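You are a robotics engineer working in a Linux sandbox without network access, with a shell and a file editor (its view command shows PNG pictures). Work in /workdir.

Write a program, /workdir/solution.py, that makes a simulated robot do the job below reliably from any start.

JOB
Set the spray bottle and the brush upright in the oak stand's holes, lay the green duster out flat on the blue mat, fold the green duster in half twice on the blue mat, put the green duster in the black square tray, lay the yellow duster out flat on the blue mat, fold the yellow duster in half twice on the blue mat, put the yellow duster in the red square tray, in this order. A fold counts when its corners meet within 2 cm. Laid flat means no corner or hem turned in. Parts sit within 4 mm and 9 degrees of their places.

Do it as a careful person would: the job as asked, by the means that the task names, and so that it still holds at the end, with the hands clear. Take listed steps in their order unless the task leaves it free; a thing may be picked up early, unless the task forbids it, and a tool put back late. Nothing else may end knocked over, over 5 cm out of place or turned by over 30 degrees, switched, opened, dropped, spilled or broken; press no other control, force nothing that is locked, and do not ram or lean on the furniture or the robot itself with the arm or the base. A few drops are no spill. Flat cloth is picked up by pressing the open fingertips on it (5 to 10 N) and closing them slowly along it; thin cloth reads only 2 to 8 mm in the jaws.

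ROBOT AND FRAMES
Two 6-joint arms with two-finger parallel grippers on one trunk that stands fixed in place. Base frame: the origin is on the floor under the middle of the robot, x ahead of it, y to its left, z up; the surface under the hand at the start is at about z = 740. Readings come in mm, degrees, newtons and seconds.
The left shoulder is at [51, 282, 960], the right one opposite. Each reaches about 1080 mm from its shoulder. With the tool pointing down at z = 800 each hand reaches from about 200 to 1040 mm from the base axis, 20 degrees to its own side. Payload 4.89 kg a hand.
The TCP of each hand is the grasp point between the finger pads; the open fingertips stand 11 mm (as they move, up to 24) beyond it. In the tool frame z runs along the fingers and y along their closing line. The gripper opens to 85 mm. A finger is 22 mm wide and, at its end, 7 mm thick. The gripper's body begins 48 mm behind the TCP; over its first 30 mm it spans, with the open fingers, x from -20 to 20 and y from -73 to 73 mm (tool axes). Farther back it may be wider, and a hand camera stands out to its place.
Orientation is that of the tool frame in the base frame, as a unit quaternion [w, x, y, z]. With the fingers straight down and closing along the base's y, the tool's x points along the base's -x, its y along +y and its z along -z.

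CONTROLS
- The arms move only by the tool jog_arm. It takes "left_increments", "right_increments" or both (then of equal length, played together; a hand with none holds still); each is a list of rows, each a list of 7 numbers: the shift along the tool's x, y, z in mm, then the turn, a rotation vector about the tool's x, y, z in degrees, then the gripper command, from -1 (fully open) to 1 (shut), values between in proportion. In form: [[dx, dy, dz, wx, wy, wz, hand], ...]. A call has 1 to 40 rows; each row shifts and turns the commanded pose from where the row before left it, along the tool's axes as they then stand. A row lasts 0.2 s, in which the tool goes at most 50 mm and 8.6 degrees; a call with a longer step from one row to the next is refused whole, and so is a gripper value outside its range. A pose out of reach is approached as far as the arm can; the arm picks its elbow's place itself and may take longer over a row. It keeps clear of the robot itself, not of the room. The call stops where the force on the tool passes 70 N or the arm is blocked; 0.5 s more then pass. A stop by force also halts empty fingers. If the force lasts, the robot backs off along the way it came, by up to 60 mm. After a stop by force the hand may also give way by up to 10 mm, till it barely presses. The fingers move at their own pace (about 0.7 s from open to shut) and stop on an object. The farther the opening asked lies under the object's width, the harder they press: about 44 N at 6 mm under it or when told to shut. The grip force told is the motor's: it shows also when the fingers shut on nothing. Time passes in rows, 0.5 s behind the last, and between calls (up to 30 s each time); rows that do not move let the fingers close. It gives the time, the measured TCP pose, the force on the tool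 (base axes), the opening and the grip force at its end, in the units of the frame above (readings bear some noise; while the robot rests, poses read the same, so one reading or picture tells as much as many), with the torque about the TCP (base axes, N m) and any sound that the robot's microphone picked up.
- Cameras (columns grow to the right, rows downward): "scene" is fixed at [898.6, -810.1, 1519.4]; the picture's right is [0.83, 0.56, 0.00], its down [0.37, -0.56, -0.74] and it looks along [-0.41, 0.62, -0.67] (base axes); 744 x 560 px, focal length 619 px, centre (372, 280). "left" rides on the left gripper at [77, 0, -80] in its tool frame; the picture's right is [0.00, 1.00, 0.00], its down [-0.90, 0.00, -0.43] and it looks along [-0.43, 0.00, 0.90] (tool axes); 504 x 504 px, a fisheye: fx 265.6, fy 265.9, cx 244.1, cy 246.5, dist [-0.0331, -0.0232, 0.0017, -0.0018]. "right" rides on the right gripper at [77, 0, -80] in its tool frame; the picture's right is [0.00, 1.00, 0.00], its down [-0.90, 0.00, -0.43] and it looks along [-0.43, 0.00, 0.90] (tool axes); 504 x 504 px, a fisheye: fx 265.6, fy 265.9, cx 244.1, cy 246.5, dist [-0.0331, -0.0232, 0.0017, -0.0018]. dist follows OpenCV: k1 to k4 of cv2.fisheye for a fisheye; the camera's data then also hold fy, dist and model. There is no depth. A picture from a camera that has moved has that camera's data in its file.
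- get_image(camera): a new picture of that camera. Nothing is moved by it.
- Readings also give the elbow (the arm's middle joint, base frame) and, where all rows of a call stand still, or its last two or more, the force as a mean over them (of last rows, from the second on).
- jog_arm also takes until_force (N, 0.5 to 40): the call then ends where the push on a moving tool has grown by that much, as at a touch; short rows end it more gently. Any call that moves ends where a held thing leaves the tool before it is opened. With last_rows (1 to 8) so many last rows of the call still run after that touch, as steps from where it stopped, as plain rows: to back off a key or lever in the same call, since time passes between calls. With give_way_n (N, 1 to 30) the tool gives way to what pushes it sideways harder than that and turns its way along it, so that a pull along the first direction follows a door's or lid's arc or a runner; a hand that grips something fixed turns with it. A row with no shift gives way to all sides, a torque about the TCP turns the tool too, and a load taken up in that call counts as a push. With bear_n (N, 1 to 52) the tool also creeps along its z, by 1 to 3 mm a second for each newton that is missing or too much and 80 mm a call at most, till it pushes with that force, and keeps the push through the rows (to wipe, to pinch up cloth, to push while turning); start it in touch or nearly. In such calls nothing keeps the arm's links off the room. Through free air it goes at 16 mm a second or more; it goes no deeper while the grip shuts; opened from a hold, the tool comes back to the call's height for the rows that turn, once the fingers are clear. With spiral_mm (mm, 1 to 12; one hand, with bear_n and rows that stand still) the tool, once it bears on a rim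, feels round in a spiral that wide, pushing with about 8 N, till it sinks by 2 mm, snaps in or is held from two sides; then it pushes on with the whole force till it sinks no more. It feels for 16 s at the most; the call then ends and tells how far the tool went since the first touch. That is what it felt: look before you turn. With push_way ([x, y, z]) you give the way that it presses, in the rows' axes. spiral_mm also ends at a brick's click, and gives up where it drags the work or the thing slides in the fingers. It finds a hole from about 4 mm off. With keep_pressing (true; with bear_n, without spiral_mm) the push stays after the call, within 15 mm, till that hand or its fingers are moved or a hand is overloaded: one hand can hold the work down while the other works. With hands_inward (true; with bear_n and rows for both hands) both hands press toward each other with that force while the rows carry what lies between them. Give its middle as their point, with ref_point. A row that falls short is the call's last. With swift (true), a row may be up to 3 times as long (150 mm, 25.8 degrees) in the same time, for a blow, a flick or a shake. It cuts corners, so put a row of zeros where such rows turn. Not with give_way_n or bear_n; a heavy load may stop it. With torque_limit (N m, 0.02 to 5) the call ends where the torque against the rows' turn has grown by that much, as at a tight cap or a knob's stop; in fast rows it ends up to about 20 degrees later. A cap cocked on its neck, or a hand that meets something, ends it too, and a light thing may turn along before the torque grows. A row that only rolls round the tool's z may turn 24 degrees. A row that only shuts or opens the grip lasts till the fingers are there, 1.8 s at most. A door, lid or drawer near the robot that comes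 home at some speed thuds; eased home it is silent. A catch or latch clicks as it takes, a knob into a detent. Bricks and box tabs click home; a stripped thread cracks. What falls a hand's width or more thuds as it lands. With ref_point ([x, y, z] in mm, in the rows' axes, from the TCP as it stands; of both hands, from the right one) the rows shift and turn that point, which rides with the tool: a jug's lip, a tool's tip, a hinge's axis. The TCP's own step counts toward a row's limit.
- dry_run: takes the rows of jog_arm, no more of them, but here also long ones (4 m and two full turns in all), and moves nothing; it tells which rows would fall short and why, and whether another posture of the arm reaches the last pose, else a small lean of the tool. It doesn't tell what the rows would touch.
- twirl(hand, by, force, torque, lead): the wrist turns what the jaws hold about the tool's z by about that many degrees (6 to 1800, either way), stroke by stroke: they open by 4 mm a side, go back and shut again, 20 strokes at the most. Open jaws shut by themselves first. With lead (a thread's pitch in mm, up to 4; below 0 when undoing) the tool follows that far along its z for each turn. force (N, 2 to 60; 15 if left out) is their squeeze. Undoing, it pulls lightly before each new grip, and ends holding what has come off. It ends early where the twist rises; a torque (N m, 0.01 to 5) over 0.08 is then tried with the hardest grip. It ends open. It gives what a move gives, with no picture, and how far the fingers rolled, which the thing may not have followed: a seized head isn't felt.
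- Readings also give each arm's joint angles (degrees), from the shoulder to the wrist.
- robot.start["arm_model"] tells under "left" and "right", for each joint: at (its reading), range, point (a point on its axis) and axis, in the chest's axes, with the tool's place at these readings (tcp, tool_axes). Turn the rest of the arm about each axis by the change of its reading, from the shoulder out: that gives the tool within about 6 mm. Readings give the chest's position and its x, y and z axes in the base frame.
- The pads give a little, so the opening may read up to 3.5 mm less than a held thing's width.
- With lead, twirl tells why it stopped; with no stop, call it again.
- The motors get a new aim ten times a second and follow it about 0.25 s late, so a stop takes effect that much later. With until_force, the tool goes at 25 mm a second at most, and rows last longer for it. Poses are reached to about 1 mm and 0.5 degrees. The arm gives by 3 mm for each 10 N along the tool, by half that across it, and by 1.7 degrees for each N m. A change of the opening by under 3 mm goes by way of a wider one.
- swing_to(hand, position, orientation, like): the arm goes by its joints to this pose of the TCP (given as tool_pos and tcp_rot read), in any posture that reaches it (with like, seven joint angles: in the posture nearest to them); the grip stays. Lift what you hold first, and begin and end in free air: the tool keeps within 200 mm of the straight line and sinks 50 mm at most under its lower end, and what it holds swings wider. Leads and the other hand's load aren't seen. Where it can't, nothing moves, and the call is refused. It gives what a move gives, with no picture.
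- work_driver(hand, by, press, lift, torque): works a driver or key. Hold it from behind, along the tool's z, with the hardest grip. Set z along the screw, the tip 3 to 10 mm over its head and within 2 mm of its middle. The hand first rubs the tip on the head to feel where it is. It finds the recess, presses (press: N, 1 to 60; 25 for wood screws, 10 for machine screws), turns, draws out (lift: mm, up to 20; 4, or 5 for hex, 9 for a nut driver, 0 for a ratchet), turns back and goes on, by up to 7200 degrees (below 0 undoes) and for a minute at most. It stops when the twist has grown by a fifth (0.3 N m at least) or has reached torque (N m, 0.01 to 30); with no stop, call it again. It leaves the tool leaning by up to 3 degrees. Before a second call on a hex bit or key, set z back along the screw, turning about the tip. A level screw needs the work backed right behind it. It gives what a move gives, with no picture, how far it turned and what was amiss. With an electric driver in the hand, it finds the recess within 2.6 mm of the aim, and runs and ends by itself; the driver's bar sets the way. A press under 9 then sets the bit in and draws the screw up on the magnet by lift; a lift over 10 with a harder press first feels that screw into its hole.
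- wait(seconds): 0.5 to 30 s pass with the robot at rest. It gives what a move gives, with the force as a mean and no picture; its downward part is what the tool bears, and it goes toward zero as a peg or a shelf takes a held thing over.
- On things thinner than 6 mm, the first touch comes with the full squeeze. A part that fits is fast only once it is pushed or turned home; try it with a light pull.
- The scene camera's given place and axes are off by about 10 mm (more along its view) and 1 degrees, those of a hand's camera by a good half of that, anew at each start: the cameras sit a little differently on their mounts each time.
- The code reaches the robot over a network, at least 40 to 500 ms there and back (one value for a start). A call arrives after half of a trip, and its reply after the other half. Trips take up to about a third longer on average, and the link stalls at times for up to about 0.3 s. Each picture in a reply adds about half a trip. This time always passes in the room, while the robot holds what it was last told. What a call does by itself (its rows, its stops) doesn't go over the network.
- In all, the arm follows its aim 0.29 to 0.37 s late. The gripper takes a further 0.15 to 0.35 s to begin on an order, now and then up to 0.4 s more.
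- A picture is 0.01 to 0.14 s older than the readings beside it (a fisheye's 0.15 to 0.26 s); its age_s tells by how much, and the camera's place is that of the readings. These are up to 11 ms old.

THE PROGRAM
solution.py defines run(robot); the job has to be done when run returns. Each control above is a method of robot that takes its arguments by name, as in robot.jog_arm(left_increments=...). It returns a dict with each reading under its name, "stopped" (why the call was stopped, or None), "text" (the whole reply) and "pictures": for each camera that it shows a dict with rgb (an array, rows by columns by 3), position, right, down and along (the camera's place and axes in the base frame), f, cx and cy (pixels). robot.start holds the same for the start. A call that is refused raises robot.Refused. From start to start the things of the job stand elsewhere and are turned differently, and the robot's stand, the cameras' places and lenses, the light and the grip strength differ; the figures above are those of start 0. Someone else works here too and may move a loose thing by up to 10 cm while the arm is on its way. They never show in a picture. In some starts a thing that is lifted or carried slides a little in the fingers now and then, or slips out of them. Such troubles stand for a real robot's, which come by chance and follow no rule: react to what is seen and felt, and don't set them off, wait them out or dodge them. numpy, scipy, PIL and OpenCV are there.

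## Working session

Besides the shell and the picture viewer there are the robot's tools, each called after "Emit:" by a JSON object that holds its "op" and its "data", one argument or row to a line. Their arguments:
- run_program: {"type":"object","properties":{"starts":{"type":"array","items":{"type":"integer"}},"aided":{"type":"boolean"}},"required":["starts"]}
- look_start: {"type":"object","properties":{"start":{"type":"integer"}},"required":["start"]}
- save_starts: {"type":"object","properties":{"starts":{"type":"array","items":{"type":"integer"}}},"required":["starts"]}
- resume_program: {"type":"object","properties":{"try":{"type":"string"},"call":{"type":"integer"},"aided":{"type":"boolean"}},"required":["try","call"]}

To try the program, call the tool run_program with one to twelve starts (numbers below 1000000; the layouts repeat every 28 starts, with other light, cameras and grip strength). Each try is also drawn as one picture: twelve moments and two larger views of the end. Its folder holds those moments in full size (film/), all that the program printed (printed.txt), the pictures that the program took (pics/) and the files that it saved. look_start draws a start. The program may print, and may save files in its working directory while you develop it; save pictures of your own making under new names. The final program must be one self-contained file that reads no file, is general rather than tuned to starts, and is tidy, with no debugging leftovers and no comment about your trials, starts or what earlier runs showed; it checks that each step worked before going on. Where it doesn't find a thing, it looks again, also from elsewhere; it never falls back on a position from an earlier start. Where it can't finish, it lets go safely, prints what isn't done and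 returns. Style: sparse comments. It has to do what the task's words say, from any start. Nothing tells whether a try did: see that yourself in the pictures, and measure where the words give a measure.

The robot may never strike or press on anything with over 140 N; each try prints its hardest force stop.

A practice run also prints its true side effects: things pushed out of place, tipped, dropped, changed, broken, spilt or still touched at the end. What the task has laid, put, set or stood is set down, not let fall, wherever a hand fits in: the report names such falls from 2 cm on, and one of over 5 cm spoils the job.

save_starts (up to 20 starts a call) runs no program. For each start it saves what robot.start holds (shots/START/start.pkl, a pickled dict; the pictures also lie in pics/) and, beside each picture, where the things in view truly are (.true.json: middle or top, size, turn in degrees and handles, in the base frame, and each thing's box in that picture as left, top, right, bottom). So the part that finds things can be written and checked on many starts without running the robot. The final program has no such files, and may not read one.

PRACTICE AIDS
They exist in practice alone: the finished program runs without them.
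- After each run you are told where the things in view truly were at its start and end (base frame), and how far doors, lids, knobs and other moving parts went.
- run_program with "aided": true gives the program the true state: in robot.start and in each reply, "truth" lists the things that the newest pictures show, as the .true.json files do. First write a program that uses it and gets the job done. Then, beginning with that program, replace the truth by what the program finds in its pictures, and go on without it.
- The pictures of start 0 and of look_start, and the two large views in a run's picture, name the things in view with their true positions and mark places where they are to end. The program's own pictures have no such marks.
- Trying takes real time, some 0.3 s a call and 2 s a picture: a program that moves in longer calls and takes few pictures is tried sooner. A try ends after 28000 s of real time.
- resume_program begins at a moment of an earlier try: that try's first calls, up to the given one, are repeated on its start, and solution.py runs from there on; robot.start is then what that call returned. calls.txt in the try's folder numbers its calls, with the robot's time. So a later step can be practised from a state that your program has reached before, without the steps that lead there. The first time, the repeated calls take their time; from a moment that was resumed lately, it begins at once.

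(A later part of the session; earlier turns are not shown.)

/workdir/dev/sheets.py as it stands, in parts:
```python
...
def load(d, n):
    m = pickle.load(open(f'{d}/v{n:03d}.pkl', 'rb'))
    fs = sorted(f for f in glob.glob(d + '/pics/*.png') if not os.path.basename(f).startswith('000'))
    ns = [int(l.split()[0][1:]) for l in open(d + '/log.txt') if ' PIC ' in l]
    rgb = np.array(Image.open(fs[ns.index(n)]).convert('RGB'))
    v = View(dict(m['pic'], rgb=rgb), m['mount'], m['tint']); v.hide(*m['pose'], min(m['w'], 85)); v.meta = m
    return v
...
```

```bash
cd /workdir/dev && cat p2_vision.py
```

```text
# ------------------------------------------------------------------ vision

COLOURS = {  # hue from, hue to, least saturation, least value
    "blue": (203, 232, 0.30, 0.25), "green": (105, 168, 0.22, 0.08), "yellow": (36.5, 62, 0.42, 0.12),
    "red": (345, 372, 0.42, 0.15), "oak": (18, 38, 0.27, 0.15), "teal": (172, 203, 0.27, 0.20),
}


class View:
    """One hand-camera picture with its pose, corrected for the camera's seat on its mount."""

    def __init__(self, pic, mount, tint=None):
        self.pic = pic
        self.place(mount)
        rgb = cv2.GaussianBlur(pic["rgb"].astype(np.float32), (0, 0), 0.7)
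        rows, cols = np.indices(rgb.shape[:2])
        self.clear = (np.hypot(cols - pic["cx"], rows - pic["cy"]) < 250)
        if tint is None:
            low = rgb.min(2)
            tint = np.median(rgb[low >= np.percentile(low, 92)], 0)
        self.tint = tint / tint.mean()
        rgb /= self.tint
        self.rgb = (rgb / np.percentile(rgb.min(2), 96)).astype(np.float32)

    def place(self, mount):
        axes = np.column_stack([self.pic[k] for k in ("right", "down", "along")])
        self.pos = np.asarray(self.pic["position"], float) + axes @ mount[:3]
        self.axes = axes @ turn(mount[3:])

    def hide(self, p, R, width):
        """Marks the gripper's own image as unseen."""
        hidden = np.zeros(self.clear.shape, np.uint8)
        for part in gripper_parts(width, 3)[:5]:
            hull = cv2.convexHull(np.int32(self.pixel(p + part @ R.T)))
            cv2.fillConvexPoly(hidden, hull, 1)
        self.clear &= hidden == 0

    def bend(self, a):
        k = self.pic["dist"]
        return a * (1 + a**2 * (k[0] + a**2 * (k[1] + a**2 * (k[2] + a**2 * k[3]))))

    def pixel(self, points):
        c = (np.asarray(points, float) - self.pos) @ self.axes
        r = np.hypot(c[..., 0], c[..., 1]) + 1e-9
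        k = self.bend(np.minimum(np.arctan2(r, c[..., 2]), 1.4)) / r
        p = self.pic
        return np.stack([p["cx"] + p["f"] * k * c[..., 0], p["cy"] + p["fy"] * k * c[..., 1]], -1)

    def rays(self, uv):
        """Directions in the camera's own axes."""
        p, uv = self.pic, np.asarray(uv, float)
        x, y = (uv[..., 0] - p["cx"]) / p["f"], (uv[..., 1] - p["cy"]) / p["fy"]
        r = np.hypot(x, y) + 1e-9
        angles = np.linspace(0, 1.4, 400)
        a = np.interp(r, self.bend(angles), angles)
        return np.stack([np.sin(a) * x / r, np.sin(a) * y / r, np.cos(a)], -1)

    def hit(self, rays, z):
        d = rays @ self.axes.T
        return self.pos[:2] + d[..., :2] * ((z - self.pos[2]) / np.minimum(d[..., 2], -1e-3))[..., None]

    def sample(self, points, image=None):
        uv = self.pixel(points).astype(np.float32)
        flat = uv.reshape(-1, uv.shape[-2], 2)
        out = cv2.remap(self.rgb if image is None else image, flat[..., 0], flat[..., 1], cv2.INTER_LINEAR)
        return out.reshape(uv.shape[:-1] + out.shape[2:])


def hsv(rgb):
    return np.moveaxis(cv2.cvtColor(np.ascontiguousarray(rgb, np.float32), cv2.COLOR_RGB2HSV), -1, 0)


def coloured(rgb, name):
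    h, s, v = hsv(rgb)
    if name == "black":
        return (v > 0.02) & (v < 0.55) & ((s < 0.25) | (v < 0.2))
    if name == "brown":
        return (h > 5) & (h < 42) & (s > 0.13) & (s < 0.36) & (v > 0.15) & (v < 0.62)
    h0, h1, s0, v0 = COLOURS[name]
    return ((h - h0) % 360 < h1 - h0) & (s > s0) & (v > v0)


def disc(r):
    return cv2.getStructuringElement(cv2.MORPH_ELLIPSE, (2 * int(r) + 1,) * 2)


def tidy(mask, gaps=1, specks=1):
    m = cv2.morphologyEx(mask.astype(np.uint8), cv2.MORPH_CLOSE, disc(gaps))
    return cv2.morphologyEx(m, cv2.MORPH_OPEN, disc(specks))


def outlines(mask):
    """Outer contours as (column, row) arrays, the largest first."""
    found = cv2.findContours(mask.astype(np.uint8), cv2.RETR_EXTERNAL, cv2.CHAIN_APPROX_NONE)[0]
    return [c[:, 0] for c in sorted(found, key=cv2.contourArea, reverse=True)]


def mat_rim(view):
    """Rays to the mat's edge, where it borders on the bare table."""
    rgb = cv2.resize(view.rgb, None, fx=2, fy=2, interpolation=cv2.INTER_LINEAR)
    _, s, v = hsv(rgb)
    blue = tidy(coloured(rgb, "blue"), 2, 4) > 0
    if blue.sum() < 20000:
        return np.zeros((0, 3))
    edge = tidy((cv2.dilate(blue.astype(np.uint8), disc(4)) > 0) & (s > 0.55 * np.median(s[blue])), 1, 1)
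    other = (v < 0.45) | ((s > 0.3) & ~coloured(rgb, "blue"))
    other = cv2.dilate(tidy(other, 1, 2), disc(10))
    c = outlines(edge)[0][::4]
    c = c[(other[c[:, 1], c[:, 0]] == 0) & (c.min(1) > 8) & (c.max(1) < len(rgb) - 8)]
    uv = (c - 0.5) / 2
    return view.rays(uv[view.clear[uv[:, 1].astype(int), uv[:, 0].astype(int)]])


def calibrate(views):
    """Fits both cameras' mounts and the mat's rectangle to the mat's edges in all views."""
    rims = [(h, v, mat_rim(v)) for h in HANDS for v in views[h]]
    rims = [r for r in rims if len(r[2]) > 60]
    if any(sum(h == g for g, _, _ in rims) < 2 for h in HANDS):
        return None
    (x, y), size, yaw = cv2.minAreaRect(np.float32(np.vstack([v.hit(r, MAT) for _, v, r in rims])))
    if abs(wrap(yaw, 180)) > 45:
        size = size[::-1]

    def misfit(q):
        u = toward(q[14])
        out = [q[:12] / np.tile([6, 6, 6, 0.7, 0.7, 0.7], 2)]
        for h, v, rays in rims:
            v.place(q[:6] if h == "left" else q[6:12])
            p = v.hit(rays, MAT)
            d = p - q[12:14]
            off = np.maximum(abs(d @ u) - q[15], abs(d @ perp(u)) - q[16])
            height = v.pos[2] - MAT
            out.append(off * 150 * height / (height**2 + ((p - v.pos[:2])**2).sum(1)))
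        return np.concatenate(out)

    q = np.r_[np.zeros(12), x, y, wrap(yaw, 90), np.divide(size, 2) - 6]
    for scale in (3.0, 0.4):
        fit = least_squares(misfit, q, loss="soft_l1", f_scale=scale, max_nfev=25)
        q = fit.x
    misfit(q)
    if np.median(abs(fit.fun)) > 0.5:
        return None
    return {"left": q[:6], "right": q[6:12]}, q[12:14], q[15:17], np.median(abs(fit.fun))


class Chart:
    """A view redrawn as a plan of one level: columns run along x, rows along y."""

    def __init__(self, view, centre, reach, z, step=1.0):
        self.step, self.origin = step, np.asarray(centre[:2], float) - reach
        marks = np.arange(0, 2 * reach + step, step)
        self.xy = self.origin + np.stack(np.meshgrid(marks, marks), -1)
        points = np.dstack([self.xy, np.full(self.xy.shape[:2], z)])
        self.seen = view.sample(points, view.clear.astype(np.float32)) > 0.99
        self.rgb = view.sample(points) * self.seen[..., None]

    def place(self, cells):
        return self.origin + np.asarray(cells) * self.step

    def mask(self, name):
        return coloured(self.rgb, name)

    def shapes(self, mask):
        return [self.place(c) for c in outlines(mask)]


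def box_distance(p, a, b):
    return np.maximum(abs(p[..., 0]) - a, abs(p[..., 1]) - b)


def stand_distance(p):
    d = box_distance(p, 55, 30)
    for item in ITEMS.values():
        d = np.maximum(d, item["bore"] - np.hypot(p[..., 0] - item["hole"], p[..., 1]))
    return d


def local(points, centre, yaw):
    u = toward(yaw)
    return (points - centre) @ np.column_stack([u, perp(u)])


def match(chart, mask, shape, reach, period):
    """Centre, yaw and score of a flat shape, given by its signed distance, in a mask."""
    k = int(round(2.5 / chart.step))
    small = cv2.blur(np.float32(mask) - 0.5 * chart.seen, (k, k))[::k, ::k] * 2
    n = int(reach / (k * chart.step))
    marks = np.arange(-n, n + 1) * k * chart.step
    grid = np.stack(np.meshgrid(marks, marks), -1)
    small = np.pad(small, n).astype(np.float32)
    best = (-1e9,)
    for yaw in np.arange(0, period, 5.0):
        d = shape(local(grid, 0, yaw))
        pattern = np.float32(np.clip(-d / 2, -1, 1) * (d < 12))
        _, score, _, cell = cv2.minMaxLoc(cv2.matchTemplate(small, pattern, cv2.TM_CCORR) / abs(pattern).sum())
        best = max(best, (score, yaw, cell))
    score, yaw, cell = best
    q = np.r_[chart.place(np.multiply(cell, k)), yaw, 0]
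    if score > 0.3:
        cells = np.vstack(cv2.findContours(np.uint8(mask), cv2.RETR_LIST, cv2.CHAIN_APPROX_NONE)[0])[:, 0]
        inside = cv2.erode(np.uint8(chart.seen), disc(2), borderValue=0)[cells[:, 1], cells[:, 0]] > 0
        edge = chart.place(cells[inside])
        for near in (5.0, 2.5):
            edge = edge[abs(shape(local(edge, q[:2], q[2]))) < near]
            if len(edge) < 40:
                return q[:2], q[2], 0.0
            q = least_squares(lambda q: shape(local(edge, q[:2], q[2])) - q[3], q, loss="cauchy", f_scale=near / 5).x
    return q[:2], q[2], score


def find_stand(view, near, reach):
    chart = Chart(view, near, reach, STAND_TOP, 0.5 if reach < 200 else 1.25)
    oak = tidy(chart.mask("oak"), 1, 2) > 0
    if oak.sum() * chart.step**2 < 1200:
        return None
    warmth = chart.rgb[..., 0] - chart.rgb[..., 2]
    face = tidy(oak & (warmth > 0.68 * np.percentile(warmth[oak], 70)), 1, 1)
    centre, yaw, score = match(chart, face, stand_distance, 76, 360)
    return (centre, yaw) if score > 0.45 else None


def find_tray(view, colour, near, reach):
    chart = Chart(view, near, reach, TRAY_RIM, 1.25)
    centre, yaw, score = match(chart, tidy(chart.mask(colour), 3, 3), lambda p: box_distance(p, 85, 85), 135, 90)
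    return (centre, wrap(yaw, 90)) if score > 0.78 else None


def find_tops(view, item, near, reach, z):
    """Places of an upright item's round top, supposed at height z, the likeliest first."""
    r = item["crown"]
    chart = Chart(view, near, reach, z, 0.4 if reach < 100 else 1.0)
    mask = tidy(chart.mask(item["colour"]), 1, 0.55 * r / chart.step)
    found = []
    for rim in chart.shapes(mask):
        size = cv2.contourArea(np.float32(rim)) / (np.pi * r * r)
        if not 0.55 < size < 3.2:
            continue
        away = rim.mean(0) - view.pos[:2]
        slant = np.linalg.norm(away) / (view.pos[2] - z)
        away = unit(away)
        c = rim.mean(0) + away * (((rim - rim.mean(0)) @ away).max() - r)
        arc = rim[(rim - c) @ away > (-0.1 * r if slant > 0.1 else -3 * r)]
        fit = least_squares(lambda q: np.r_[np.linalg.norm(arc - q[:2], axis=1) - q[2], 3 * (q[2] - r)],
                            np.r_[c, r], loss="soft_l1", f_scale=0.5)
        flaw = np.mean(abs(fit.fun)) + abs(fit.x[2] - r) / 2
        if flaw < 1.6:
            found.append((flaw, fit.x[:2]))
    return [c for _, c in sorted(found, key=lambda f: f[0])]


class Sheet:
    """A duster's outline; its corners run near right, far right, far left, near left."""

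    def __init__(self, rim, whole):
        self.rim, self.whole = rim, whole
        self.area = cv2.contourArea(np.float32(rim))
        middle, size, yaw = cv2.minAreaRect(np.float32(rim))
        self.middle = np.array(middle)
        self.size = np.array(size if abs(wrap(yaw, 180)) <= 45 else size[::-1])
        self.yaw = wrap(yaw, 90)
        flat = local(rim, self.middle, self.yaw)
        diagonals = np.array([[-1, -1], [1, -1], [1, 1], [-1, 1]])
        scores = flat @ diagonals.T
        self.corners = np.array([rim[s > s.max() - 0.8].mean(0) for s in scores.T])
        self.sides = np.linalg.norm(np.roll(self.corners, -1, 0) - self.corners, axis=1)
        quad = np.float32(self.corners)
        self.dent = max(cv2.pointPolygonTest(quad, tuple(map(float, p)), True) for p in rim[::4])


def find_sheet(view, colour, near, reach, z):
    chart = Chart(view, near, reach, z)
    mask = tidy(chart.mask(colour), 2, 2)
    found = outlines(mask)
    if not found or cv2.contourArea(found[0]) < 4000:
        return None
    seen = cv2.erode(np.uint8(chart.seen), disc(2), borderValue=0)
    return Sheet(chart.place(found[0]), bool(seen[found[0][:, 1], found[0][:, 0]].all()))
```

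```bash
cd /workdir/dev && cat p4_items.py && cat p5_cloth.py
```

```text
# ------------------------------------------------------------ the work place

class Bench:
    """The mat's place, found together with the cameras' mounts."""

    def __init__(self, arms):
        self.arms = arms
        arms.park("right")
        for lens in ([600, 80, 1120], [720, -60, 1120], [720, 220, 1120], [500, 80, 1200]):
            first = arms.look_from("left", lens)
            rim = mat_rim(first)
            if len(rim) > 100:
                break
        else:
            raise Unfinished("the blue mat was not found")
        middle = np.array(cv2.minAreaRect(np.float32(first.hit(rim, MAT)))[0])
        views = {"left": [first], "right": []}
        for shift in (0, 30):
            for h in HANDS:
                s = SIDE[h]
                arms.park(*set(HANDS) - {h})
                for dx, dy, z, yaw, pitch in ((-120, 60, 1080, 0, 0), (-60, 60, 960, -90, 0), (-60, -30, 1020, 70, -15)):
                    views[h].append(arms.look_from(h, at(middle + [dx, (dy + shift) * s], z + shift), yaw * s, pitch))
            fit = calibrate(views)
            if fit:
                break
        else:
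            raise Unfinished("the cameras could not be calibrated on the mat")
        arms.mount, self.mat, self.half = fit[:3]
        arms.tint = {h: np.median([v.tint for v in views[h]], 0) for h in HANDS}

    def survey(self):
        """Views of the table to the right of the mat, from ever other places."""
        self.arms.park("left")
        self.arms.rise(["right"], 900)
        for dx, dy, z in ((-130, -430, 1130), (0, -480, 1100), (-150, -300, 1100), (-200, -560, 1080), (40, -280, 1060)):
            yield self.arms.look_from("right", at(self.mat + [dx, dy], z))


# ------------------------------------------------------- bottle and brush

def hole_place(stand, item):
    return stand[0] + toward(stand[1]) * item["hole"]


def room(p, R, width, posts, held=0.0):
    """The gripper's least distance from upright things, each given as place and top."""
    points = p + np.vstack(gripper_parts(width)) @ R.T
    gaps = [60.0]
    for xy, top in posts:
        gaps.append(np.maximum(np.linalg.norm(points[:, :2] - xy, axis=1) - 16, points[:, 2] - top).min())
        if held:
            gaps.append(max(dist(p[:2], xy) - 32, p[2] - held - top))
    return min(gaps)


def best_grasp(xy, z, hover, width, pitch, posts):
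    """Worth and orientation of the best grasp with that pitch."""
    outward = heading(xy - [60, -420])
    best = (-1e9, down())
    for yaw in outward + np.arange(-100, 101, 10):
        R = lean(down(yaw), toward(yaw), pitch)
        over = max(posture("right", at(xy, h), R)[0] for h in (z, hover)) - STRETCH
        worth = min(room(at(xy, z), R, width, posts), 18) - abs(yaw - outward) / 25 - 2 * max(over, 0)
        best = max(best, (worth, R), key=lambda b: b[0])
    return best


class Seating:
    """Sets the bottle and the brush into the stand with the right hand."""

    def __init__(self, arms, bench):
        self.arms, self.bench = arms, bench
        self.stand, self.spots = None, {}

    def spot(self, view, name, near, reach):
        item = ITEMS[name]
        for c in find_tops(view, item, near, reach, TABLE + item["top"]):
            behind = view.pos[:2] + (c - view.pos[:2]) * (view.pos[2] - STAND_TOP) / (view.pos[2] - TABLE - item["top"])
            if name == "brush" and min(dist(behind, hole_place(self.stand, i)) for i in ITEMS.values()) < 14:
                continue
            if box_distance(local(c, *self.stand), 55, 30) > 0:
                return c
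        return None

    def find(self, names):
        middle = self.bench.mat + [0, -400]
        self.stand, self.spots = None, {}
        for view in self.bench.survey():
            self.stand = self.stand or find_stand(view, middle, 380)
            for name in names:
                if self.stand and self.spots.get(name) is None:
                    self.spots[name] = self.spot(view, name, middle, 380)
            if self.stand and all(self.spots[n] is not None for n in names):
                return
        if not self.stand or self.spots[names[0]] is None:
            raise Unfinished(f"the {names[0] if self.stand else 'oak stand'} was not found")

    def posts(self, name):
        return [(xy, HOLE_FLOOR + ITEMS[n]["height"]) for n, xy in self.spots.items() if n != name and xy is not None]

    def plan(self, name):
        item, posts = ITEMS[name], self.posts(name)
        z, best = TABLE + item["grip"], (-1e9,)
        for pitch in (0, 6, 12, 18, 24):
            pick = best_grasp(self.spots[name], z, TABLE + item["height"] + 36, 2 * item["body"] + 22, pitch, posts)
            put = best_grasp(hole_place(self.stand, item), z + 8, z + 48, 2 * item["body"] + 14, pitch, posts)
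            best = max(best, (min(pick[0], put[0]) - pitch / 3, pick[1], put[1]), key=lambda b: b[0])
        return best[1:]

    def pick(self, name):
        """Grasps the item; gives the orientation planned for setting it down."""
        arms, item = self.arms, ITEMS[name]
        opening, hover = 2 * item["body"] + 22, TABLE + item["height"] + 36
        view = arms.look_from("right", at(self.spots[name] - [20, 0], 985))
        for close in (False, True, True, True):
            seen = self.spot(view, name, self.spots[name], 130)
            if seen is None:
                return None
            moved, self.spots[name] = dist(seen, self.spots[name]), seen
            if close and moved < 4:
                break
            R, R_put = self.plan(name)
            arms.move({"right": [way(at(seen, max(hover, 880)), R, opening), way(at(seen, hover)), way(rows=2)]})
            view = arms.look("right")
        else:
            return None
        goal = arms.aim["right"][0] * [1, 1, 0] + UP * (TABLE + item["grip"])
        if arms.go("right", goal, step=15, until_force=5):
            return None
        arms.settle("right", at((goal[:2] + seen) / 2, goal[2]))
        arms.move({"right": [way(width=2 * item["body"] - 2, rows=4), way(width=0), way(rows=1)]})
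        return R_put if arms.width("right") > item["body"] else None

    def route(self, name, goal, R):
        """Waypoints to above the hole, low and round the other item where that can be."""
        item, posts = ITEMS[name], self.posts(name)
        p0, R0, _ = self.arms.aim["right"]
        detours = [xy + toward(a) * r for xy, _ in posts for r in (75, 110) for a in range(0, 360, 30)]
        routes = []
        for z in (goal[2], TABLE + 115 + item["grip"]):
            for via in [(p0[:2] + goal[:2]) / 2] + detours:
                marks = [at(p0, z), at(via, z), at(goal, z)]
                poses = [(marks[i] + (marks[i + 1] - marks[i]) * t, R0 @ turn(rotvec(R0.T @ R) * (i + t) / 2))
                         for i in (0, 1) for t in np.linspace(0, 1, 9)]
                gap = min(room(p, Q, 32, posts, item["grip"]) for p, Q in poses)
                over = max(posture("right", p, Q)[0] for p, Q in poses) - STRETCH
                cost = dist(*marks[:2]) + dist(*marks[1:]) + 3 * z + 60 * max(12 - gap, 0) + 40 * max(over, 0)
                routes.append((cost, [way(marks[0], rows=3), way(*poses[8]), way(marks[2], R), way(goal)]))
        return min(routes, key=lambda r: r[0])[1]

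    def insert(self, name, R):
        arms, item = self.arms, ITEMS[name]
        hover = STAND_TOP + item["grip"] + 12
        for _ in range(3):
            goal = at(hole_place(self.stand, item), hover)
            arms.move({"right": self.route(name, goal, R) + [way(rows=2)]}, step=25)
            if arms.width("right") < item["body"]:
                return
            self.stand = find_stand(arms.look("right"), self.stand[0], 170) or self.stand
            if dist(hole_place(self.stand, item), goal[:2]) < 8:
                break
            R = self.plan(name)[1]
        goal = at(hole_place(self.stand, item), hover)
        arms.settle("right", goal)
        arms.go("right", arms.aim["right"][0] - UP * 48, step=5, until_force=5)
        if arms.pose("right")[0][2] - item["grip"] > STAND_TOP - 14:
            R = arms.aim["right"][1]
            arms.go("right", rows=4, bear_n=10, spiral_mm=6, push_way=(-UP @ R).tolist())
        arms.move({"right": [way(width=2 * item["body"] + 14, rows=3), way(rows=2)]})

    def seated(self, name):
        arms, item = self.arms, ITEMS[name]
        view = arms.look_from("right", at(hole_place(self.stand, item) - [70, 0], 990))
        self.stand = find_stand(view, self.stand[0], 170) or self.stand
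        hole = hole_place(self.stand, item)
        return any(dist(c, hole) < 4.5 for c in find_tops(view, item, hole, 50, HOLE_FLOOR + item["top"]))

    def seat(self, name, done):
        arms = self.arms
        for _ in range(5):
            self.find([name] + [n for n in ITEMS if n != name and n not in done])
            self.spots.update({n: hole_place(self.stand, ITEMS[n]) for n in done})
            R = self.pick(name)
            if R is not None:
                self.insert(name, R)
            arms.go("right", width=2 * ITEMS[name]["body"] + 14)
            arms.rise(["right"], 880)
            arms.go("right", width=85)
            if R is not None and self.seated(name):
                return
        raise Unfinished(f"the {name} is not in its hole")


# ------------------------------------------------------------------ dusters

WALL = 600.0  # the side wall's distance from the mat's middle


def jaws(hand, along):
    """Fingers down and closing along that line, the camera on the hand's outer or near side."""
    liked = -45 * SIDE[hand]
    return down(liked + wrap(heading(along) - 90 - liked, 180))


def by_tips(t, R, width=0.0):
    """The TCP's place when the fingertips' lowest edge is at t."""
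    return t - R[:, 2] * tip(width) + UP * 11 * abs(R[2, 0])


class Duster:
    """Lays out, folds and stows one duster."""

    def __init__(self, arms, bench, colour, tray):
        self.arms, self.bench, self.colour, self.tray = arms, bench, colour, tray
        self.place = bench.mat + [0, 330]

    def strain(self, hand, p, R):
        """By how many millimetres a pose asks too much of the arm's reach or the wall's distance."""
        stretch, wrist = posture(hand, p, R)
        wall = self.bench.mat[1] + WALL
        lens = p + R @ LENS
        return max(stretch - STRETCH, wrist[1] + 90 - wall, lens[1] + 55 - wall, 0.0)

    def leaning(self, hand, R, tips, most=35):
        """The least lean about the closing line with which the fingertips get to all those places."""
        across = unit(R[:2, 0])
        options = [lean(R, across, a) for a in sorted(range(-most, most + 1, 5), key=abs)]
        strains = [max(self.strain(hand, by_tips(t, Q), Q) for t in tips) for Q in options]
        return options[int(np.argmin(strains))], min(strains)

    def tips(self, hand):
        p, R = self.arms.pose(hand)
        return p - by_tips(np.zeros(3), R)

    def reaching(self, hand, t, R, width=None, rows=1):
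        """A waypoint for the fingertips, leaning outward where the arm is too short."""
        for a in range(0, 46, 2):
            Q = lean(R, unit(t[:2] - [60, 420 * SIDE[hand]]), a)
            if posture(hand, by_tips(t, Q), Q)[0] < STRETCH:
                break
        return way(by_tips(t, Q), Q, width, rows)

    def see(self, z=745.0, height=1010.0, hand=None):
        arms = self.arms
        for dx, dy, dz in ((-35, 0, 0), (-50, 0, 60), (-90, -60, 130), (-120, -250, 160)):
            lens = at(self.place + [dx, dy], height + dz)
            lens[1] = min(lens[1], self.bench.mat[1] + WALL - 230)
            eye = hand or ("left" if lens[1] > self.bench.mat[1] - 180 else "right")
            arms.park(*set(HANDS) - {eye})
            if arms.aim[eye][0][2] < 850:
                arms.rise([eye], 860)
            sheet = find_sheet(arms.look_from(eye, lens, width=85), self.colour, self.place, 420, z)
            if sheet:
                centred, self.place = dist(sheet.middle, self.place) < 70, sheet.middle
                if sheet.whole and (centred or dz):
                    return sheet
        raise Unfinished(f"the {self.colour} duster was not found")

    def scoop(self, edges, width=40.0, depth=32.0, z=746.0):
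        """Pinches up hems, each given by a point and the way into the cloth. The inner finger stays put."""
        arms, high, low = self.arms, {}, {}
        for h, (p, d) in edges.items():
            c = p + d * (depth - width / 2)
            R, _ = self.leaning(h, jaws(h, d), [at(c, z + 45), at(c, z), at(p + d * depth, z)])
            over = by_tips(at(c, z + 60), R, width)
            high[h] = [way(at((over + arms.aim[h][0]) / 2, max(arms.aim[h][0][2] - 30, over[2] + 30)), R, width), way(over)]
            low[h] = [way(by_tips(at(c, z + 5), R, width), rows=4)]
        arms.move({h: high[h] + low[h] for h in edges})
        arms.move({h: [way(rows=5)] for h in edges}, bear_n=7)
        arms.move({h: [way(arms.aim[h][0] + at(d * (width / 2 - 2), 0), width=0, rows=6), way(rows=3)]
                   for h, (_, d) in edges.items()}, bear_n=7)
        return min(arms.width(h) for h in edges)

    def release(self, ways, width=40.0, lift=70.0):
        """Opens by one finger only, the one that lies in the given direction, then lifts clear."""
        plans = {}
        for h, d in ways.items():
            p, R, _ = self.arms.aim[h]
            t = p - by_tips(np.zeros(3), R) + at(d * (width / 2 - 2), 0)
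            plans[h] = [self.reaching(h, t, R, width, 4), self.reaching(h, t + UP * lift, R, width, 4)]
        self.arms.move(plans)

    def near_corners(self, sheet):
        c = sheet.corners
        along = unit(c[3] - c[0])
        return {"left": (c[3] - along * 20, -perp(along)), "right": (c[0] + along * 20, -perp(along))}

    def out_of_reach(self, edges):
        return max(self.leaning(h, jaws(h, d), [at(p, 790), at(p + d * 32, 746)], 30)[1] for h, (p, d) in edges.items()) > 0

    def draw_near(self, sheet):
        """The left hand draws the duster by its near hem to where both hands reach it."""
        mat, c = self.bench.mat, sheet.corners
        hem, inward = (c[0] + c[3]) / 2, -perp(unit(c[3] - c[0]))
        if self.scoop({"left": (hem, inward)}) < 1.5:
            return self.release({"left": -inward})
        start, R = self.tips("left"), self.arms.aim["left"][1]
        goal = np.array([mat[0] - 165, hem[1] - min(0.3 * (hem[0] - mat[0] + 190), max(hem[1] - mat[1] - 290, 0))])
        marks = [start + at(-inward * 20, 15), at(goal + [25, 0], 765), at(goal, 751)]
        self.arms.move({"left": [way(by_tips(t, Q), Q) for t, Q in zip(marks, (R, down(-90), down(-90)))]}, step=20)
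        self.release({"left": toward(180)})
        self.place = goal + [90, 0]

    def spread(self, edges):
        """Lifts the duster by two corners till it hangs, and lays it away from the robot onto the mat."""
        arms, mat = self.arms, self.bench.mat
        if self.scoop(edges) < 1.5:
            return self.release({h: -d for h, (_, d) in edges.items()})
        t, R = {h: self.tips(h) for h in HANDS}, {h: arms.aim[h][1] for h in HANDS}
        half = dist(t["left"], t["right"]) / 2
        hem = np.array([mat[0] - self.bench.half[0] + 28, mat[1] - np.clip(mat[1] / 4, -20, 20)])
        sway = unit(hem - (t["left"] + t["right"])[:2] / 2)

        def over_mat(h, dx, z):
            return self.reaching(h, at(hem + [dx, SIDE[h] * half], z), down(-90 * SIDE[h]))

        lifts = (at([0, 0], 30), at([30, 60 * sway[1]], 150), at([30, 140 * sway[1]], 250))
        arms.move({h: [way(by_tips(t[h] + d, R[h])) for d in lifts] + [over_mat(h, -40, 990), way(rows=4)]
                   for h in HANDS}, step=25)
        arms.move({h: [over_mat(h, dx, z) for dx, z in ((-30, 965), (30, 930), (120, 840), (190, 775), (222, 750))]
                   for h in HANDS}, step=15)
        self.release({h: toward(0) for h in HANDS})
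        self.place = hem + [125, 0]

    def is_flat(self, sheet):
        on_mat = box_distance(sheet.corners - self.bench.mat, *self.bench.half).max() < -4
        return on_mat and sheet.sides.min() > 241 and sheet.dent < 12 and sheet.area > 60000

    def lay_flat(self):
        for _ in range(7):
            sheet = self.see()
            note("sheet", self.colour, sheet)
            if self.is_flat(sheet):
                return sheet
            edges = self.near_corners(sheet)
            if self.out_of_reach(edges):
                self.draw_near(sheet)
            else:
                self.spread(edges)
        raise Unfinished(f"the {self.colour} duster does not lie flat")

    def swing(self, ends, height):
        """Carries the pinched hems in an arc to their ends."""
        plans = {}
        for h, end in ends.items():
            start, R = self.tips(h), self.arms.aim[h][1]
            plans[h] = [way(by_tips(start + (end - start) * (1 - np.cos(a)) / 2 + UP * height * np.sin(a), R))
                        for a in np.linspace(0, np.pi, 17)[1:]]
        self.arms.move(plans)

    def fold_first(self, sheet):
        c = sheet.corners
        far, near = unit(c[2] - c[1]), unit(c[3] - c[0])
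        self.scoop({"left": (c[2] - far * 20, perp(far)), "right": (c[1] + far * 20, perp(far))})
        t = {h: self.tips(h)[:2] for h in HANDS}
        half = dist(t["left"], t["right"]) / 2
        middle = (c[0] + c[3]) / 2 - perp(near) * 30 - near * BIAS
        self.swing({h: at(middle + near * SIDE[h] * half, 756) for h in HANDS}, 80)
        self.release({h: perp(near) for h in HANDS})
        self.place = (c[0] + c[3]) / 2 - perp(near) * 62

    def fold_second(self, sheet):
        c = sheet.corners
        start, end = (c[2] + c[3]) / 2, (c[0] + c[1]) / 2
        along = unit(end - start)
        self.scoop({"left": (start, along)}, 50, 40, 752)
        self.swing({"left": at(end - along * SHORT, 766)}, 75)
        self.release({"left": along}, 50, 90)
        self.place = end - along * 62

    def find_tray(self):
        for view in self.bench.survey():
            tray = find_tray(view, self.tray, self.bench.mat + [0, -350], 400)
            if tray:
                tray = find_tray(self.arms.look_from("right", at(tray[0] - [25, 0], 1000)), self.tray, tray[0], 220)
            if tray:
                return tray
        raise Unfinished(f"the {self.tray} tray was not found")

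    def stow(self, sheet, tray):
        arms, c = self.arms, sheet.corners
        spine, end = (c[2] + c[3]) / 2, (c[0] + c[1]) / 2
        along, length = unit(end - spine), dist(end, spine)
        self.scoop({"right": (spine, along)}, 60, 45, 758)
        t = self.tips("right")
        out = toward(tray[1] - 90)
        goal = tray[0] - out * (length / 2 - 43)
        marks = [at(goal + out * d, z) for d, z in ((95, 871), (90, 836), (50, 801), (0, 761))]
        R, _ = self.leaning("right", down(tray[1]), marks)
        R0 = arms.aim["right"][1]
        arms.move({"right": [way(by_tips(t + at(along * d, z), R0)) for d, z in ((10, 40), (50, 130))]
                   + [way(by_tips(m, R), R) for m in marks]}, step=15)
        self.release({"right": -out}, 60, 100)
        self.place = tray[0]
```

```bash
cd /workdir/dev && cat dbg.py mk.sh m_items.py m_cloth.py m_f1.py sheets.py
```

```text
# ---- development hooks
import pickle, json, sys
np.set_printoptions(precision=1, suppress=True, linewidth=200)
LOG = []; TRUTH = {}
def log(*a):
    LOG.append(' '.join(str(x) for x in a)); open('log.txt', 'a').write(LOG[-1] + '\n')
class Spy:
    def __init__(s, r): s.r = r; s.start = r.start; s.Refused = r.Refused; s.n = 0; s.note(r.start)
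    def note(s, r):
        tr = r.get('truth')
        if tr:
            for t in (tr['things'] if isinstance(tr, dict) else tr): TRUTH[t['name']] = t
    def where(s):
        f = sys._getframe(2); o = []
        while f and len(o) < 4 and f.f_code.co_name != 'run':
            if f.f_code.co_name not in ('move', 'moved', 'go', 'look', 'looked', '<genexpr>'): o.append(f'{f.f_code.co_name}:{f.f_lineno}')
            f = f.f_back
        return '<'.join(o)
    def jog_arm(s, **k):
        s.n += 1; r = s.r.jog_arm(**k); o = {a: b for a, b in k.items() if 'increments' not in a}
        log(f'#{s.n} t={r["t"]}', s.where(), o or '', *[f'| {h[0]} {r[h+"_tool_pos"]} F{r[h+"_ft_force"]} w{r[h+"_grip_width"]}' for h in HANDS if h + '_increments' in k], (r['stopped'] or '')[:90],
            ' ~ ' + r['text'][:300].replace('\n', ' / ') if 'spiral_mm' in k else '', *['SOUND ' + l for l in r['text'].split('\n') if 'sound' in l.lower() or 'heard' in l.lower()])
        return r
    def wait(s, **k):
        s.n += 1; return s.r.wait(**k)
    def get_image(s, camera):
        s.n += 1; r = s.r.get_image(camera=camera); s.note(r); log(f"#{s.n} PIC", camera, s.where()); return r
_look = Arms.look
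def looked(self, hand):
    v = _look(self, hand)
    pic = {k: x for k, x in v.pic.items() if k != 'rgb'}
    pickle.dump(dict(pic=pic, mount=self.mount[hand], tint=self.tint[hand], pose=self.pose(hand), w=self.width(hand), truth=dict(TRUTH), hand=hand, where=self.robot.where()), open(f'v{self.robot.n:03d}.pkl', 'wb'))
    return v
Arms.look = looked
def tr(n):
    t = TRUTH.get(n)
    return t and {k: t[k] for k in ('centre', 'top', 'yaw', 'tilt', 'foot_top_z', 'corners', 'top_z') if k in t}

_move = Arms.move
def moved(self, plans, step=48.0, **o):
    last = {}
    for h, ws in plans.items():
        p = self.aim[h][0]
        for w in ws: p = p if w[0] is None else np.asarray(w[0], float)
        last[h] = p
    r = _move(self, plans, step, **o)
    if not o: open('err.txt', 'a').write(''.join(f'{self.robot.n} {h[0]} {self.pose(h)[0] - last[h]} {rotvec(self.pose(h)[1] @ self.aim[h][1].T)}\n' for h in plans))
    return r
Arms.move = moved

def note(tag, colour, s=None):
    t = TRUTH.get(colour + ' duster', {})
    log('NOTE', tag, colour, *([] if s is None else ['c', s.corners.round().astype(int).tolist(), 'sides', s.sides, 'size', s.size, 'area', int(s.area), 'dent %.1f' % s.dent]), 'TRUE', [[int(v) for v in c[:2]] for c in t.get('corners', [])], t.get('top_z'))
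def peek(arms, hand, xy, yaw, tag, z=755, back=105, high=95):
    """oblique close-up of xy, the camera looking along yaw"""
    lens = at(xy - toward(yaw) * back, z + high + 45)
    arms.rise([hand], 870)
    v = arms.look_from(hand, lens, yaw, 0, 85); log('PEEK', tag, arms.robot.n, xy, yaw)

KEYS = {0: [498, 258, 1070], 1: [687, 356, 1018], 2: [520, 210, 1025], 3: [602, 321, 1046], 4: [530, 182, 1063], 5: [543, 139, 1068], 6: [684, 311, 1006], 7: [608, 314, 1041], 8: [527, 190, 1035], 9: [531, 179, 1083], 10: [614, 211, 1086], 11: [610, 207, 1018], 12: [613, 237, 1084], 13: [536, 166, 1078], 14: [526, 193, 1077], 15: [588, 254, 1006], 16: [703, 371, 1052], 17: [550, 238, 1028], 18: [520, 210, 1075], 19: [596, 175, 993], 20: [572, 211, 1006], 21: [650, 272, 1075], 22: [574, 274, 1075], 23: [536, 163, 996], 24: [504, 246, 1064], 25: [625, 281, 1020], 26: [582, 212, 1088], 27: [654, 349, 1090]}
def which(robot): return min(KEYS, key=lambda i: dist(KEYS[i], robot.start['left_tool_pos']))
def both(arms, tag):
    for h in HANDS: arms.look(h); log('SHOT', tag, h)
cd /workdir/dev; cat p1_base.py p2_vision.py p3_motion.py p4_items.py p5_cloth.py dbg.py $1 > ../solution.py; python3 -m pyflakes ../solution.py 2>/dev/null; python3 -c "exec(open('../solution.py').read())"; date
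def run(robot):
    arms = Arms(Spy(robot))
    bench = Bench(arms)
    log('mat', bench.mat, tr('blue mat'), arms.mount)
    s = Seating(arms, bench); done = []
    for name in ITEMS:
        try:
            s.seat(name, done); print(name, 'ok', arms.state['t'])
        except (Unfinished, Blocked) as e:
            print('FAIL', e); break
        done.append(name)
        log(name, s.stand, tr('oak stand'), tr('spray bottle'), tr('dusting brush'))
    arms.park(*HANDS)
BIAS, SHORT = 7, 38
def run(robot):
    arms = Arms(Spy(robot))
    bench = Bench(arms)
    for colour, tray in (('green', 'black'), ('yellow', 'red')):
        try:
            d = Duster(arms, bench, colour, tray)
            s = d.lay_flat()
            d.fold_first(s)
            s = d.see(750, 990); note('fold1', colour, s)
            d.fold_second(s)
            t = d.find_tray()
            s = d.see(758, 950, 'right'); note('fold2', colour, s)
            peek(arms, 'right', s.corners[0], 45, 'fold2')
            d.stow(s, t)
            s = d.see(760, 950, 'right'); note('stow', colour, s); log('tray', t, tr('duster tray ' + tray))
            peek(arms, 'right', s.corners[0], 45, 'stow')
            print(colour, 'ok', arms.state['t'])
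        except (Unfinished, Blocked) as e:
            print('FAIL', e); log('FAIL', e); break
    arms.park(*HANDS)
BIAS, SHORT = 0, 38
VAR = {2: dict(inset=36), 4: dict(width=28, depth=20), 5: dict(tilt=35), 6: dict(inset=11), 8: dict(height=115), 11: dict(inset=48, tilt=35)}
def run(robot):
    P = dict(inset=20, width=40, depth=32, tilt=0, height=80); P.update(VAR[which(robot)]); log('PAR', P)
    arms = Arms(Spy(robot))
    bench = Bench(arms)
    d = Duster(arms, bench, 'green', 'black')
    s = d.lay_flat(); c = s.corners
    far, near = unit(c[2] - c[1]), unit(c[3] - c[0])
    d.scoop({"left": (c[2] - far * P['inset'], perp(far)), "right": (c[1] + far * P['inset'], perp(far))}, P['width'], P['depth'])
    t = {h: d.tips(h) for h in HANDS}; R = {h: arms.aim[h][1] for h in HANDS}
    half = dist(t["left"], t["right"]) / 2
    middle = (c[0] + c[3]) / 2 - perp(near) * (P['depth'] - 2)
    e = {h: at(middle + near * SIDE[h] * half, 759 + P['tilt'] / 7) for h in HANDS}
    A = np.linspace(0, np.pi, 17)[1:]
    def wp(h, a):
        Q = lean(R[h], -perp(near), P['tilt'] * min(1, a / 2))
        return way(by_tips(t[h] + (e[h] - t[h]) * (1 - np.cos(a)) / 2 + UP * P['height'] * np.sin(a), Q), Q)
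    for part in (A[:6], A[6:]):
        arms.move({h: [wp(h, a) for a in part] + [way(rows=2)] for h in HANDS})
        both(arms, 'arc'); note('arc', 'green')
    if P['tilt']:
        o = {h: arms.aim[h][1][:, 1] * np.sign(arms.aim[h][1][2, 1]) for h in HANDS}
        arms.move({h: [way(arms.aim[h][0] + o[h] * 8, None, 20, 4), way(arms.aim[h][0] + o[h] * 8 + at(perp(near) * 45, 10), rows=4)] for h in HANDS})
    else:
        arms.move({h: [way(arms.aim[h][0] + at(perp(near) * (P['width'] / 2 - 2), 0), None, P['width'], 4), way(rows=2)] for h in HANDS})
    arms.move({h: [way(arms.aim[h][0] + UP * 60, R[h], 40, 4), way(rows=2)] for h in HANDS})
    both(arms, 'up')
    d.place = (c[0] + c[3]) / 2 - perp(near) * 62
    s = d.see(750, 990); note('fold1', 'green', s); c = s.corners
    for force, k in ((4, 1),):
        p = (c[0] + c[3]) / 2 + [40, 0]
        arms.move({'left': [way(by_tips(at(p, 800), down(0)), down(0), 0), way(by_tips(at(p, 757), down(0)), rows=4)]})
        arms.go('left', rows=6, bear_n=force)
        arms.go('left', arms.aim['left'][0] + [40, 0, 0], rows=8, bear_n=force)
        s = d.see(750, 990); note('slid', 'green', s); c = s.corners
import sys, glob, pickle, os, re
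from PIL import Image, ImageDraw
exec(open('/workdir/dev/p1_base.py').read() + open('/workdir/dev/p2_vision.py').read())
def load(d, n):
    m = pickle.load(open(f'{d}/v{n:03d}.pkl', 'rb'))
    fs = sorted(f for f in glob.glob(d + '/pics/*.png') if not os.path.basename(f).startswith('000'))
    ns = [int(l.split()[0][1:]) for l in open(d + '/log.txt') if ' PIC ' in l]
    rgb = np.array(Image.open(fs[ns.index(n)]).convert('RGB'))
    v = View(dict(m['pic'], rgb=rgb), m['mount'], m['tint']); v.hide(*m['pose'], min(m['w'], 85)); v.meta = m
    return v
def entries(d, pat):
    last = None
    for l in open(d + '/log.txt'):
        if ' PIC ' in l: last = int(l.split()[0][1:])
        if re.match(pat, l): yield last, l
def tile(ims, cols, out='m'):
    S = ims[0].size; M = Image.new('RGB', (S[0] * cols, S[1] * ((len(ims) + cols - 1) // cols)))
    for i, im in enumerate(ims): M.paste(im, (S[0] * (i % cols), S[1] * (i // cols)))
    M.save(f'/workdir/v/{out}.png')
if __name__ == '__main__':
    # sheets.py runs pattern reach z cols [size]
    ims = []; reach, z, cols = map(int, sys.argv[3:6]); S = int(sys.argv[6]) if len(sys.argv) > 6 else 310
    for d in sorted(glob.glob('/workdir/runs/' + sys.argv[1])):
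        for n, l in entries(d, sys.argv[2]):
            v = load(d, n)
            if l.startswith('PEEK'):
                xy = np.array([float(x) for x in re.findall(r'\[(.*?)\]', l)[0].split()]); u = v.pixel(at(xy, 755)).astype(int)
                im = Image.fromarray(np.uint8(np.clip(v.rgb * 330, 0, 255))).crop((u[0] - reach, u[1] - reach, u[0] + reach, u[1] + reach)).resize((S, S), Image.LANCZOS)
            else:
                c = np.array(eval(re.search(r' c (\[\[.*?\]\])', l).group(1))).mean(0)
                ch = Chart(v, c, reach, z, 2 * reach / S); im = Image.fromarray(np.uint8(np.clip(ch.rgb * 300, 0, 255))[:S, :S].transpose(1, 0, 2)[::-1, ::-1].copy())
            ImageDraw.Draw(im).text((3, 3), f'{d.split("_")[-1]} #{n} ' + ' '.join(l.split()[1:3]), fill=(255, 0, 255)); ims.append(im)
    tile(ims, cols)
```

View /workdir/start0/pics/000_scene.png

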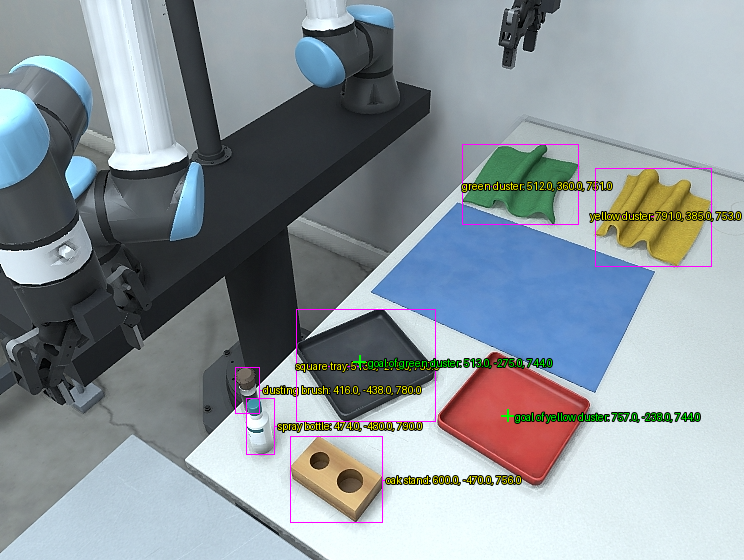

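```bash
cd /workdir && ls; ls runs | tail -20; cat start0/pics/000_scene.json | head -50; ls shots | head -40; cat shots/0/pics/000_scene.true.json | python3 -c "
import json,sys
d=json.load(sys.stdin)
for t in (d['things'] if isinstance(d,dict) else d): print(json.dumps(t))"
```

```text
dev
pics
runs
shots
solution.py
start0
v
012_start10
012_start11
012_start4
012_start5
012_start6
012_start7
012_start8
012_start9
013_start1
013_start11
013_start19
013_start4
014_start19
014_start4
015_start11
015_start2
015_start4
015_start5
015_start6
015_start8
{"position": [898.6, -810.1, 1519.4], "right": [0.8301, 0.5576, 0.0], "down": [0.3741, -0.5569, -0.7415], "along": [-0.4135, 0.6156, -0.6709], "f": 618.6, "cx": 372.0, "cy": 280.0, "age_s": 0.041}0
1
10
11
12
13
14
15
16
17
18
19
2
20
21
22
23
24
25
26
27
3
4
5
6
7
8
9
{"name": "oak stand", "centre": [600.0, -470.0, 756.0], "size": [110.0, 60.0, 32.0], "yaw": 178.0, "tilt": 0, "foot_top_z": [740.0, 772.0], "box": [290, 436, 382, 522]}
{"name": "spray bottle", "centre": [474.0, -480.0, 790.0], "size": [32.0, 32.0, 100.0], "yaw": -56.0, "tilt": 0, "foot_top_z": [740.0, 840.0], "box": [246, 398, 274, 454]}
{"name": "dusting brush", "centre": [416.0, -438.0, 780.0], "size": [29.0, 29.0, 81.0], "yaw": -108.0, "tilt": 0, "foot_top_z": [740.0, 821.0], "box": [235, 367, 259, 413]}
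{"name": "green duster", "centre": [512.0, 360.0, 751.0], "corners": [[629.0, 251.0, 743.0], [593.0, 498.0, 743.0], [402.0, 473.0, 743.0], [433.0, 222.0, 743.0]], "top_z": 777.0, "box": [462, 144, 578, 224]}
{"name": "blue mat", "top": [635.0, 45.0, 742.0], "size": [336.0, 416.0], "yaw": -90.0}
{"name": "duster tray black", "top": [513.0, -275.0, 744.0], "size": [164.0, 164.0], "yaw": -26.0}
{"name": "yellow duster", "centre": [791.0, 385.0, 753.0], "corners": [[875.0, 251.0, 744.0], [883.0, 507.0, 744.0], [703.0, 517.0, 744.0], [712.0, 264.0, 743.0]], "top_z": 778.0, "box": [595, 168, 711, 266]}
{"name": "duster tray red", "top": [757.0, -238.0, 744.0], "size": [164.0, 164.0], "yaw": -95.0}
{"name": "square tray", "centre": [513.0, -275.0, 750.0], "size": [170.0, 170.0, 20.0], "yaw": -26.0, "tilt": 0, "foot_top_z": [740.0, 760.0], "box": [296, 309, 435, 421]}
{"name": "spacer frame", "centre": [620.0, -905.0, 754.0], "size": [184.0, 56.0, 4.0], "yaw": -90.0, "tilt": 0, "foot_top_z": [752.0, 756.0]}
```

```bash
cd /workdir/runs && grep NOTE 015_start11/log.txt | cut -c1-260; echo; grep NOTE 014_start4/log.txt | cut -c1-260; ls 014_start4 | head -20; cat 014_start4/printed.txt | head; tail -5 014_start4/calls.txt
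```

```text
NOTE sheet green c [[489, 224], [681, 229], [671, 481], [480, 473]] sides [192.2 252.4 191.2 249.7] size [197.5 278.3] area 48574 dent 13.9 TRUE [[686, 234], [671, 484], [478, 475], [487, 222]] 777.0
NOTE sheet green c [[514, -102], [767, -97], [761, 161], [505, 157]] sides [253.  258.6 256.  259.7] size [264.6 267.6] area 66001 dent 7.6 TRUE [[766, -98], [756, 160], [503, 158], [513, -104]] 756.0
NOTE arc green TRUE [[689, -89], [671, 167], [508, 157], [521, -104]] 845.0
NOTE arc green TRUE [[637, -93], [630, 168], [508, 157], [522, -104]] 779.0
NOTE fold1 green c [[511, -98], [641, -97], [634, 171], [506, 156]] sides [130.  268.6 128.4 254. ] size [131.3 272.9] area 33104 dent 4.5 TRUE [[637, -93], [630, 168], [505, 155], [510, -98]] 762.0
NOTE slid green c [[548, -98], [679, -96], [664, 172], [537, 152]] sides [130.5 268.9 128.6 250.2] size [133.5 271.7] area 32981 dent 5.0 TRUE [[673, -92], [660, 170], [535, 152], [546, -98]] 762.0

NOTE sheet green c [[486, 194], [677, 205], [657, 458], [468, 443]] sides [191.  253.5 189.3 249.7] size [197.7 279. ] area 48530 dent 13.1 TRUE [[683, 210], [659, 459], [467, 443], [485, 191]] 777.0
NOTE sheet green c [[509, -136], [762, -135], [759, 124], [503, 125]] sides [253.5 258.5 255.5 261.6] size [265.3 268. ] area 66435 dent 8.5 TRUE [[762, -135], [755, 122], [504, 124], [510, -138]] 754.0
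NOTE arc green TRUE [[689, -140], [687, 123], [506, 124], [512, -137]] 834.0
NOTE arc green TRUE [[640, -128], [648, 131], [506, 124], [512, -137]] 854.0
NOTE arc green TRUE [[622, -130], [627, 132], [506, 124], [512, -137]] 823.0
NOTE arc green TRUE [[621, -130], [628, 131], [510, 125], [511, -136]] 781.0
NOTE fold1 green c [[483, -124], [617, -135], [633, 135], [503, 126]] sides [134.4 270.4 129.8 251.3] size [136.2 276.8] area 33767 dent 7.8 TRUE [[629, 130], [502, 125], [483, -128], [617, -132]] 761.0
calls.txt
err.txt
film
film.png
log.txt
pics
printed.txt
solution.py
v003.pkl
v005.pkl
v007.pkl
v009.pkl
v012.pkl
v014.pkl
v016.pkl
v019.pkl
v021.pkl
v032.pkl
v036.pkl
v037.pkl
56 103.2 s jog_arm
57 106.2 s jog_arm
58 107.2 s jog_arm
59 110.6 s jog_arm
60 110.8 s get_image
```

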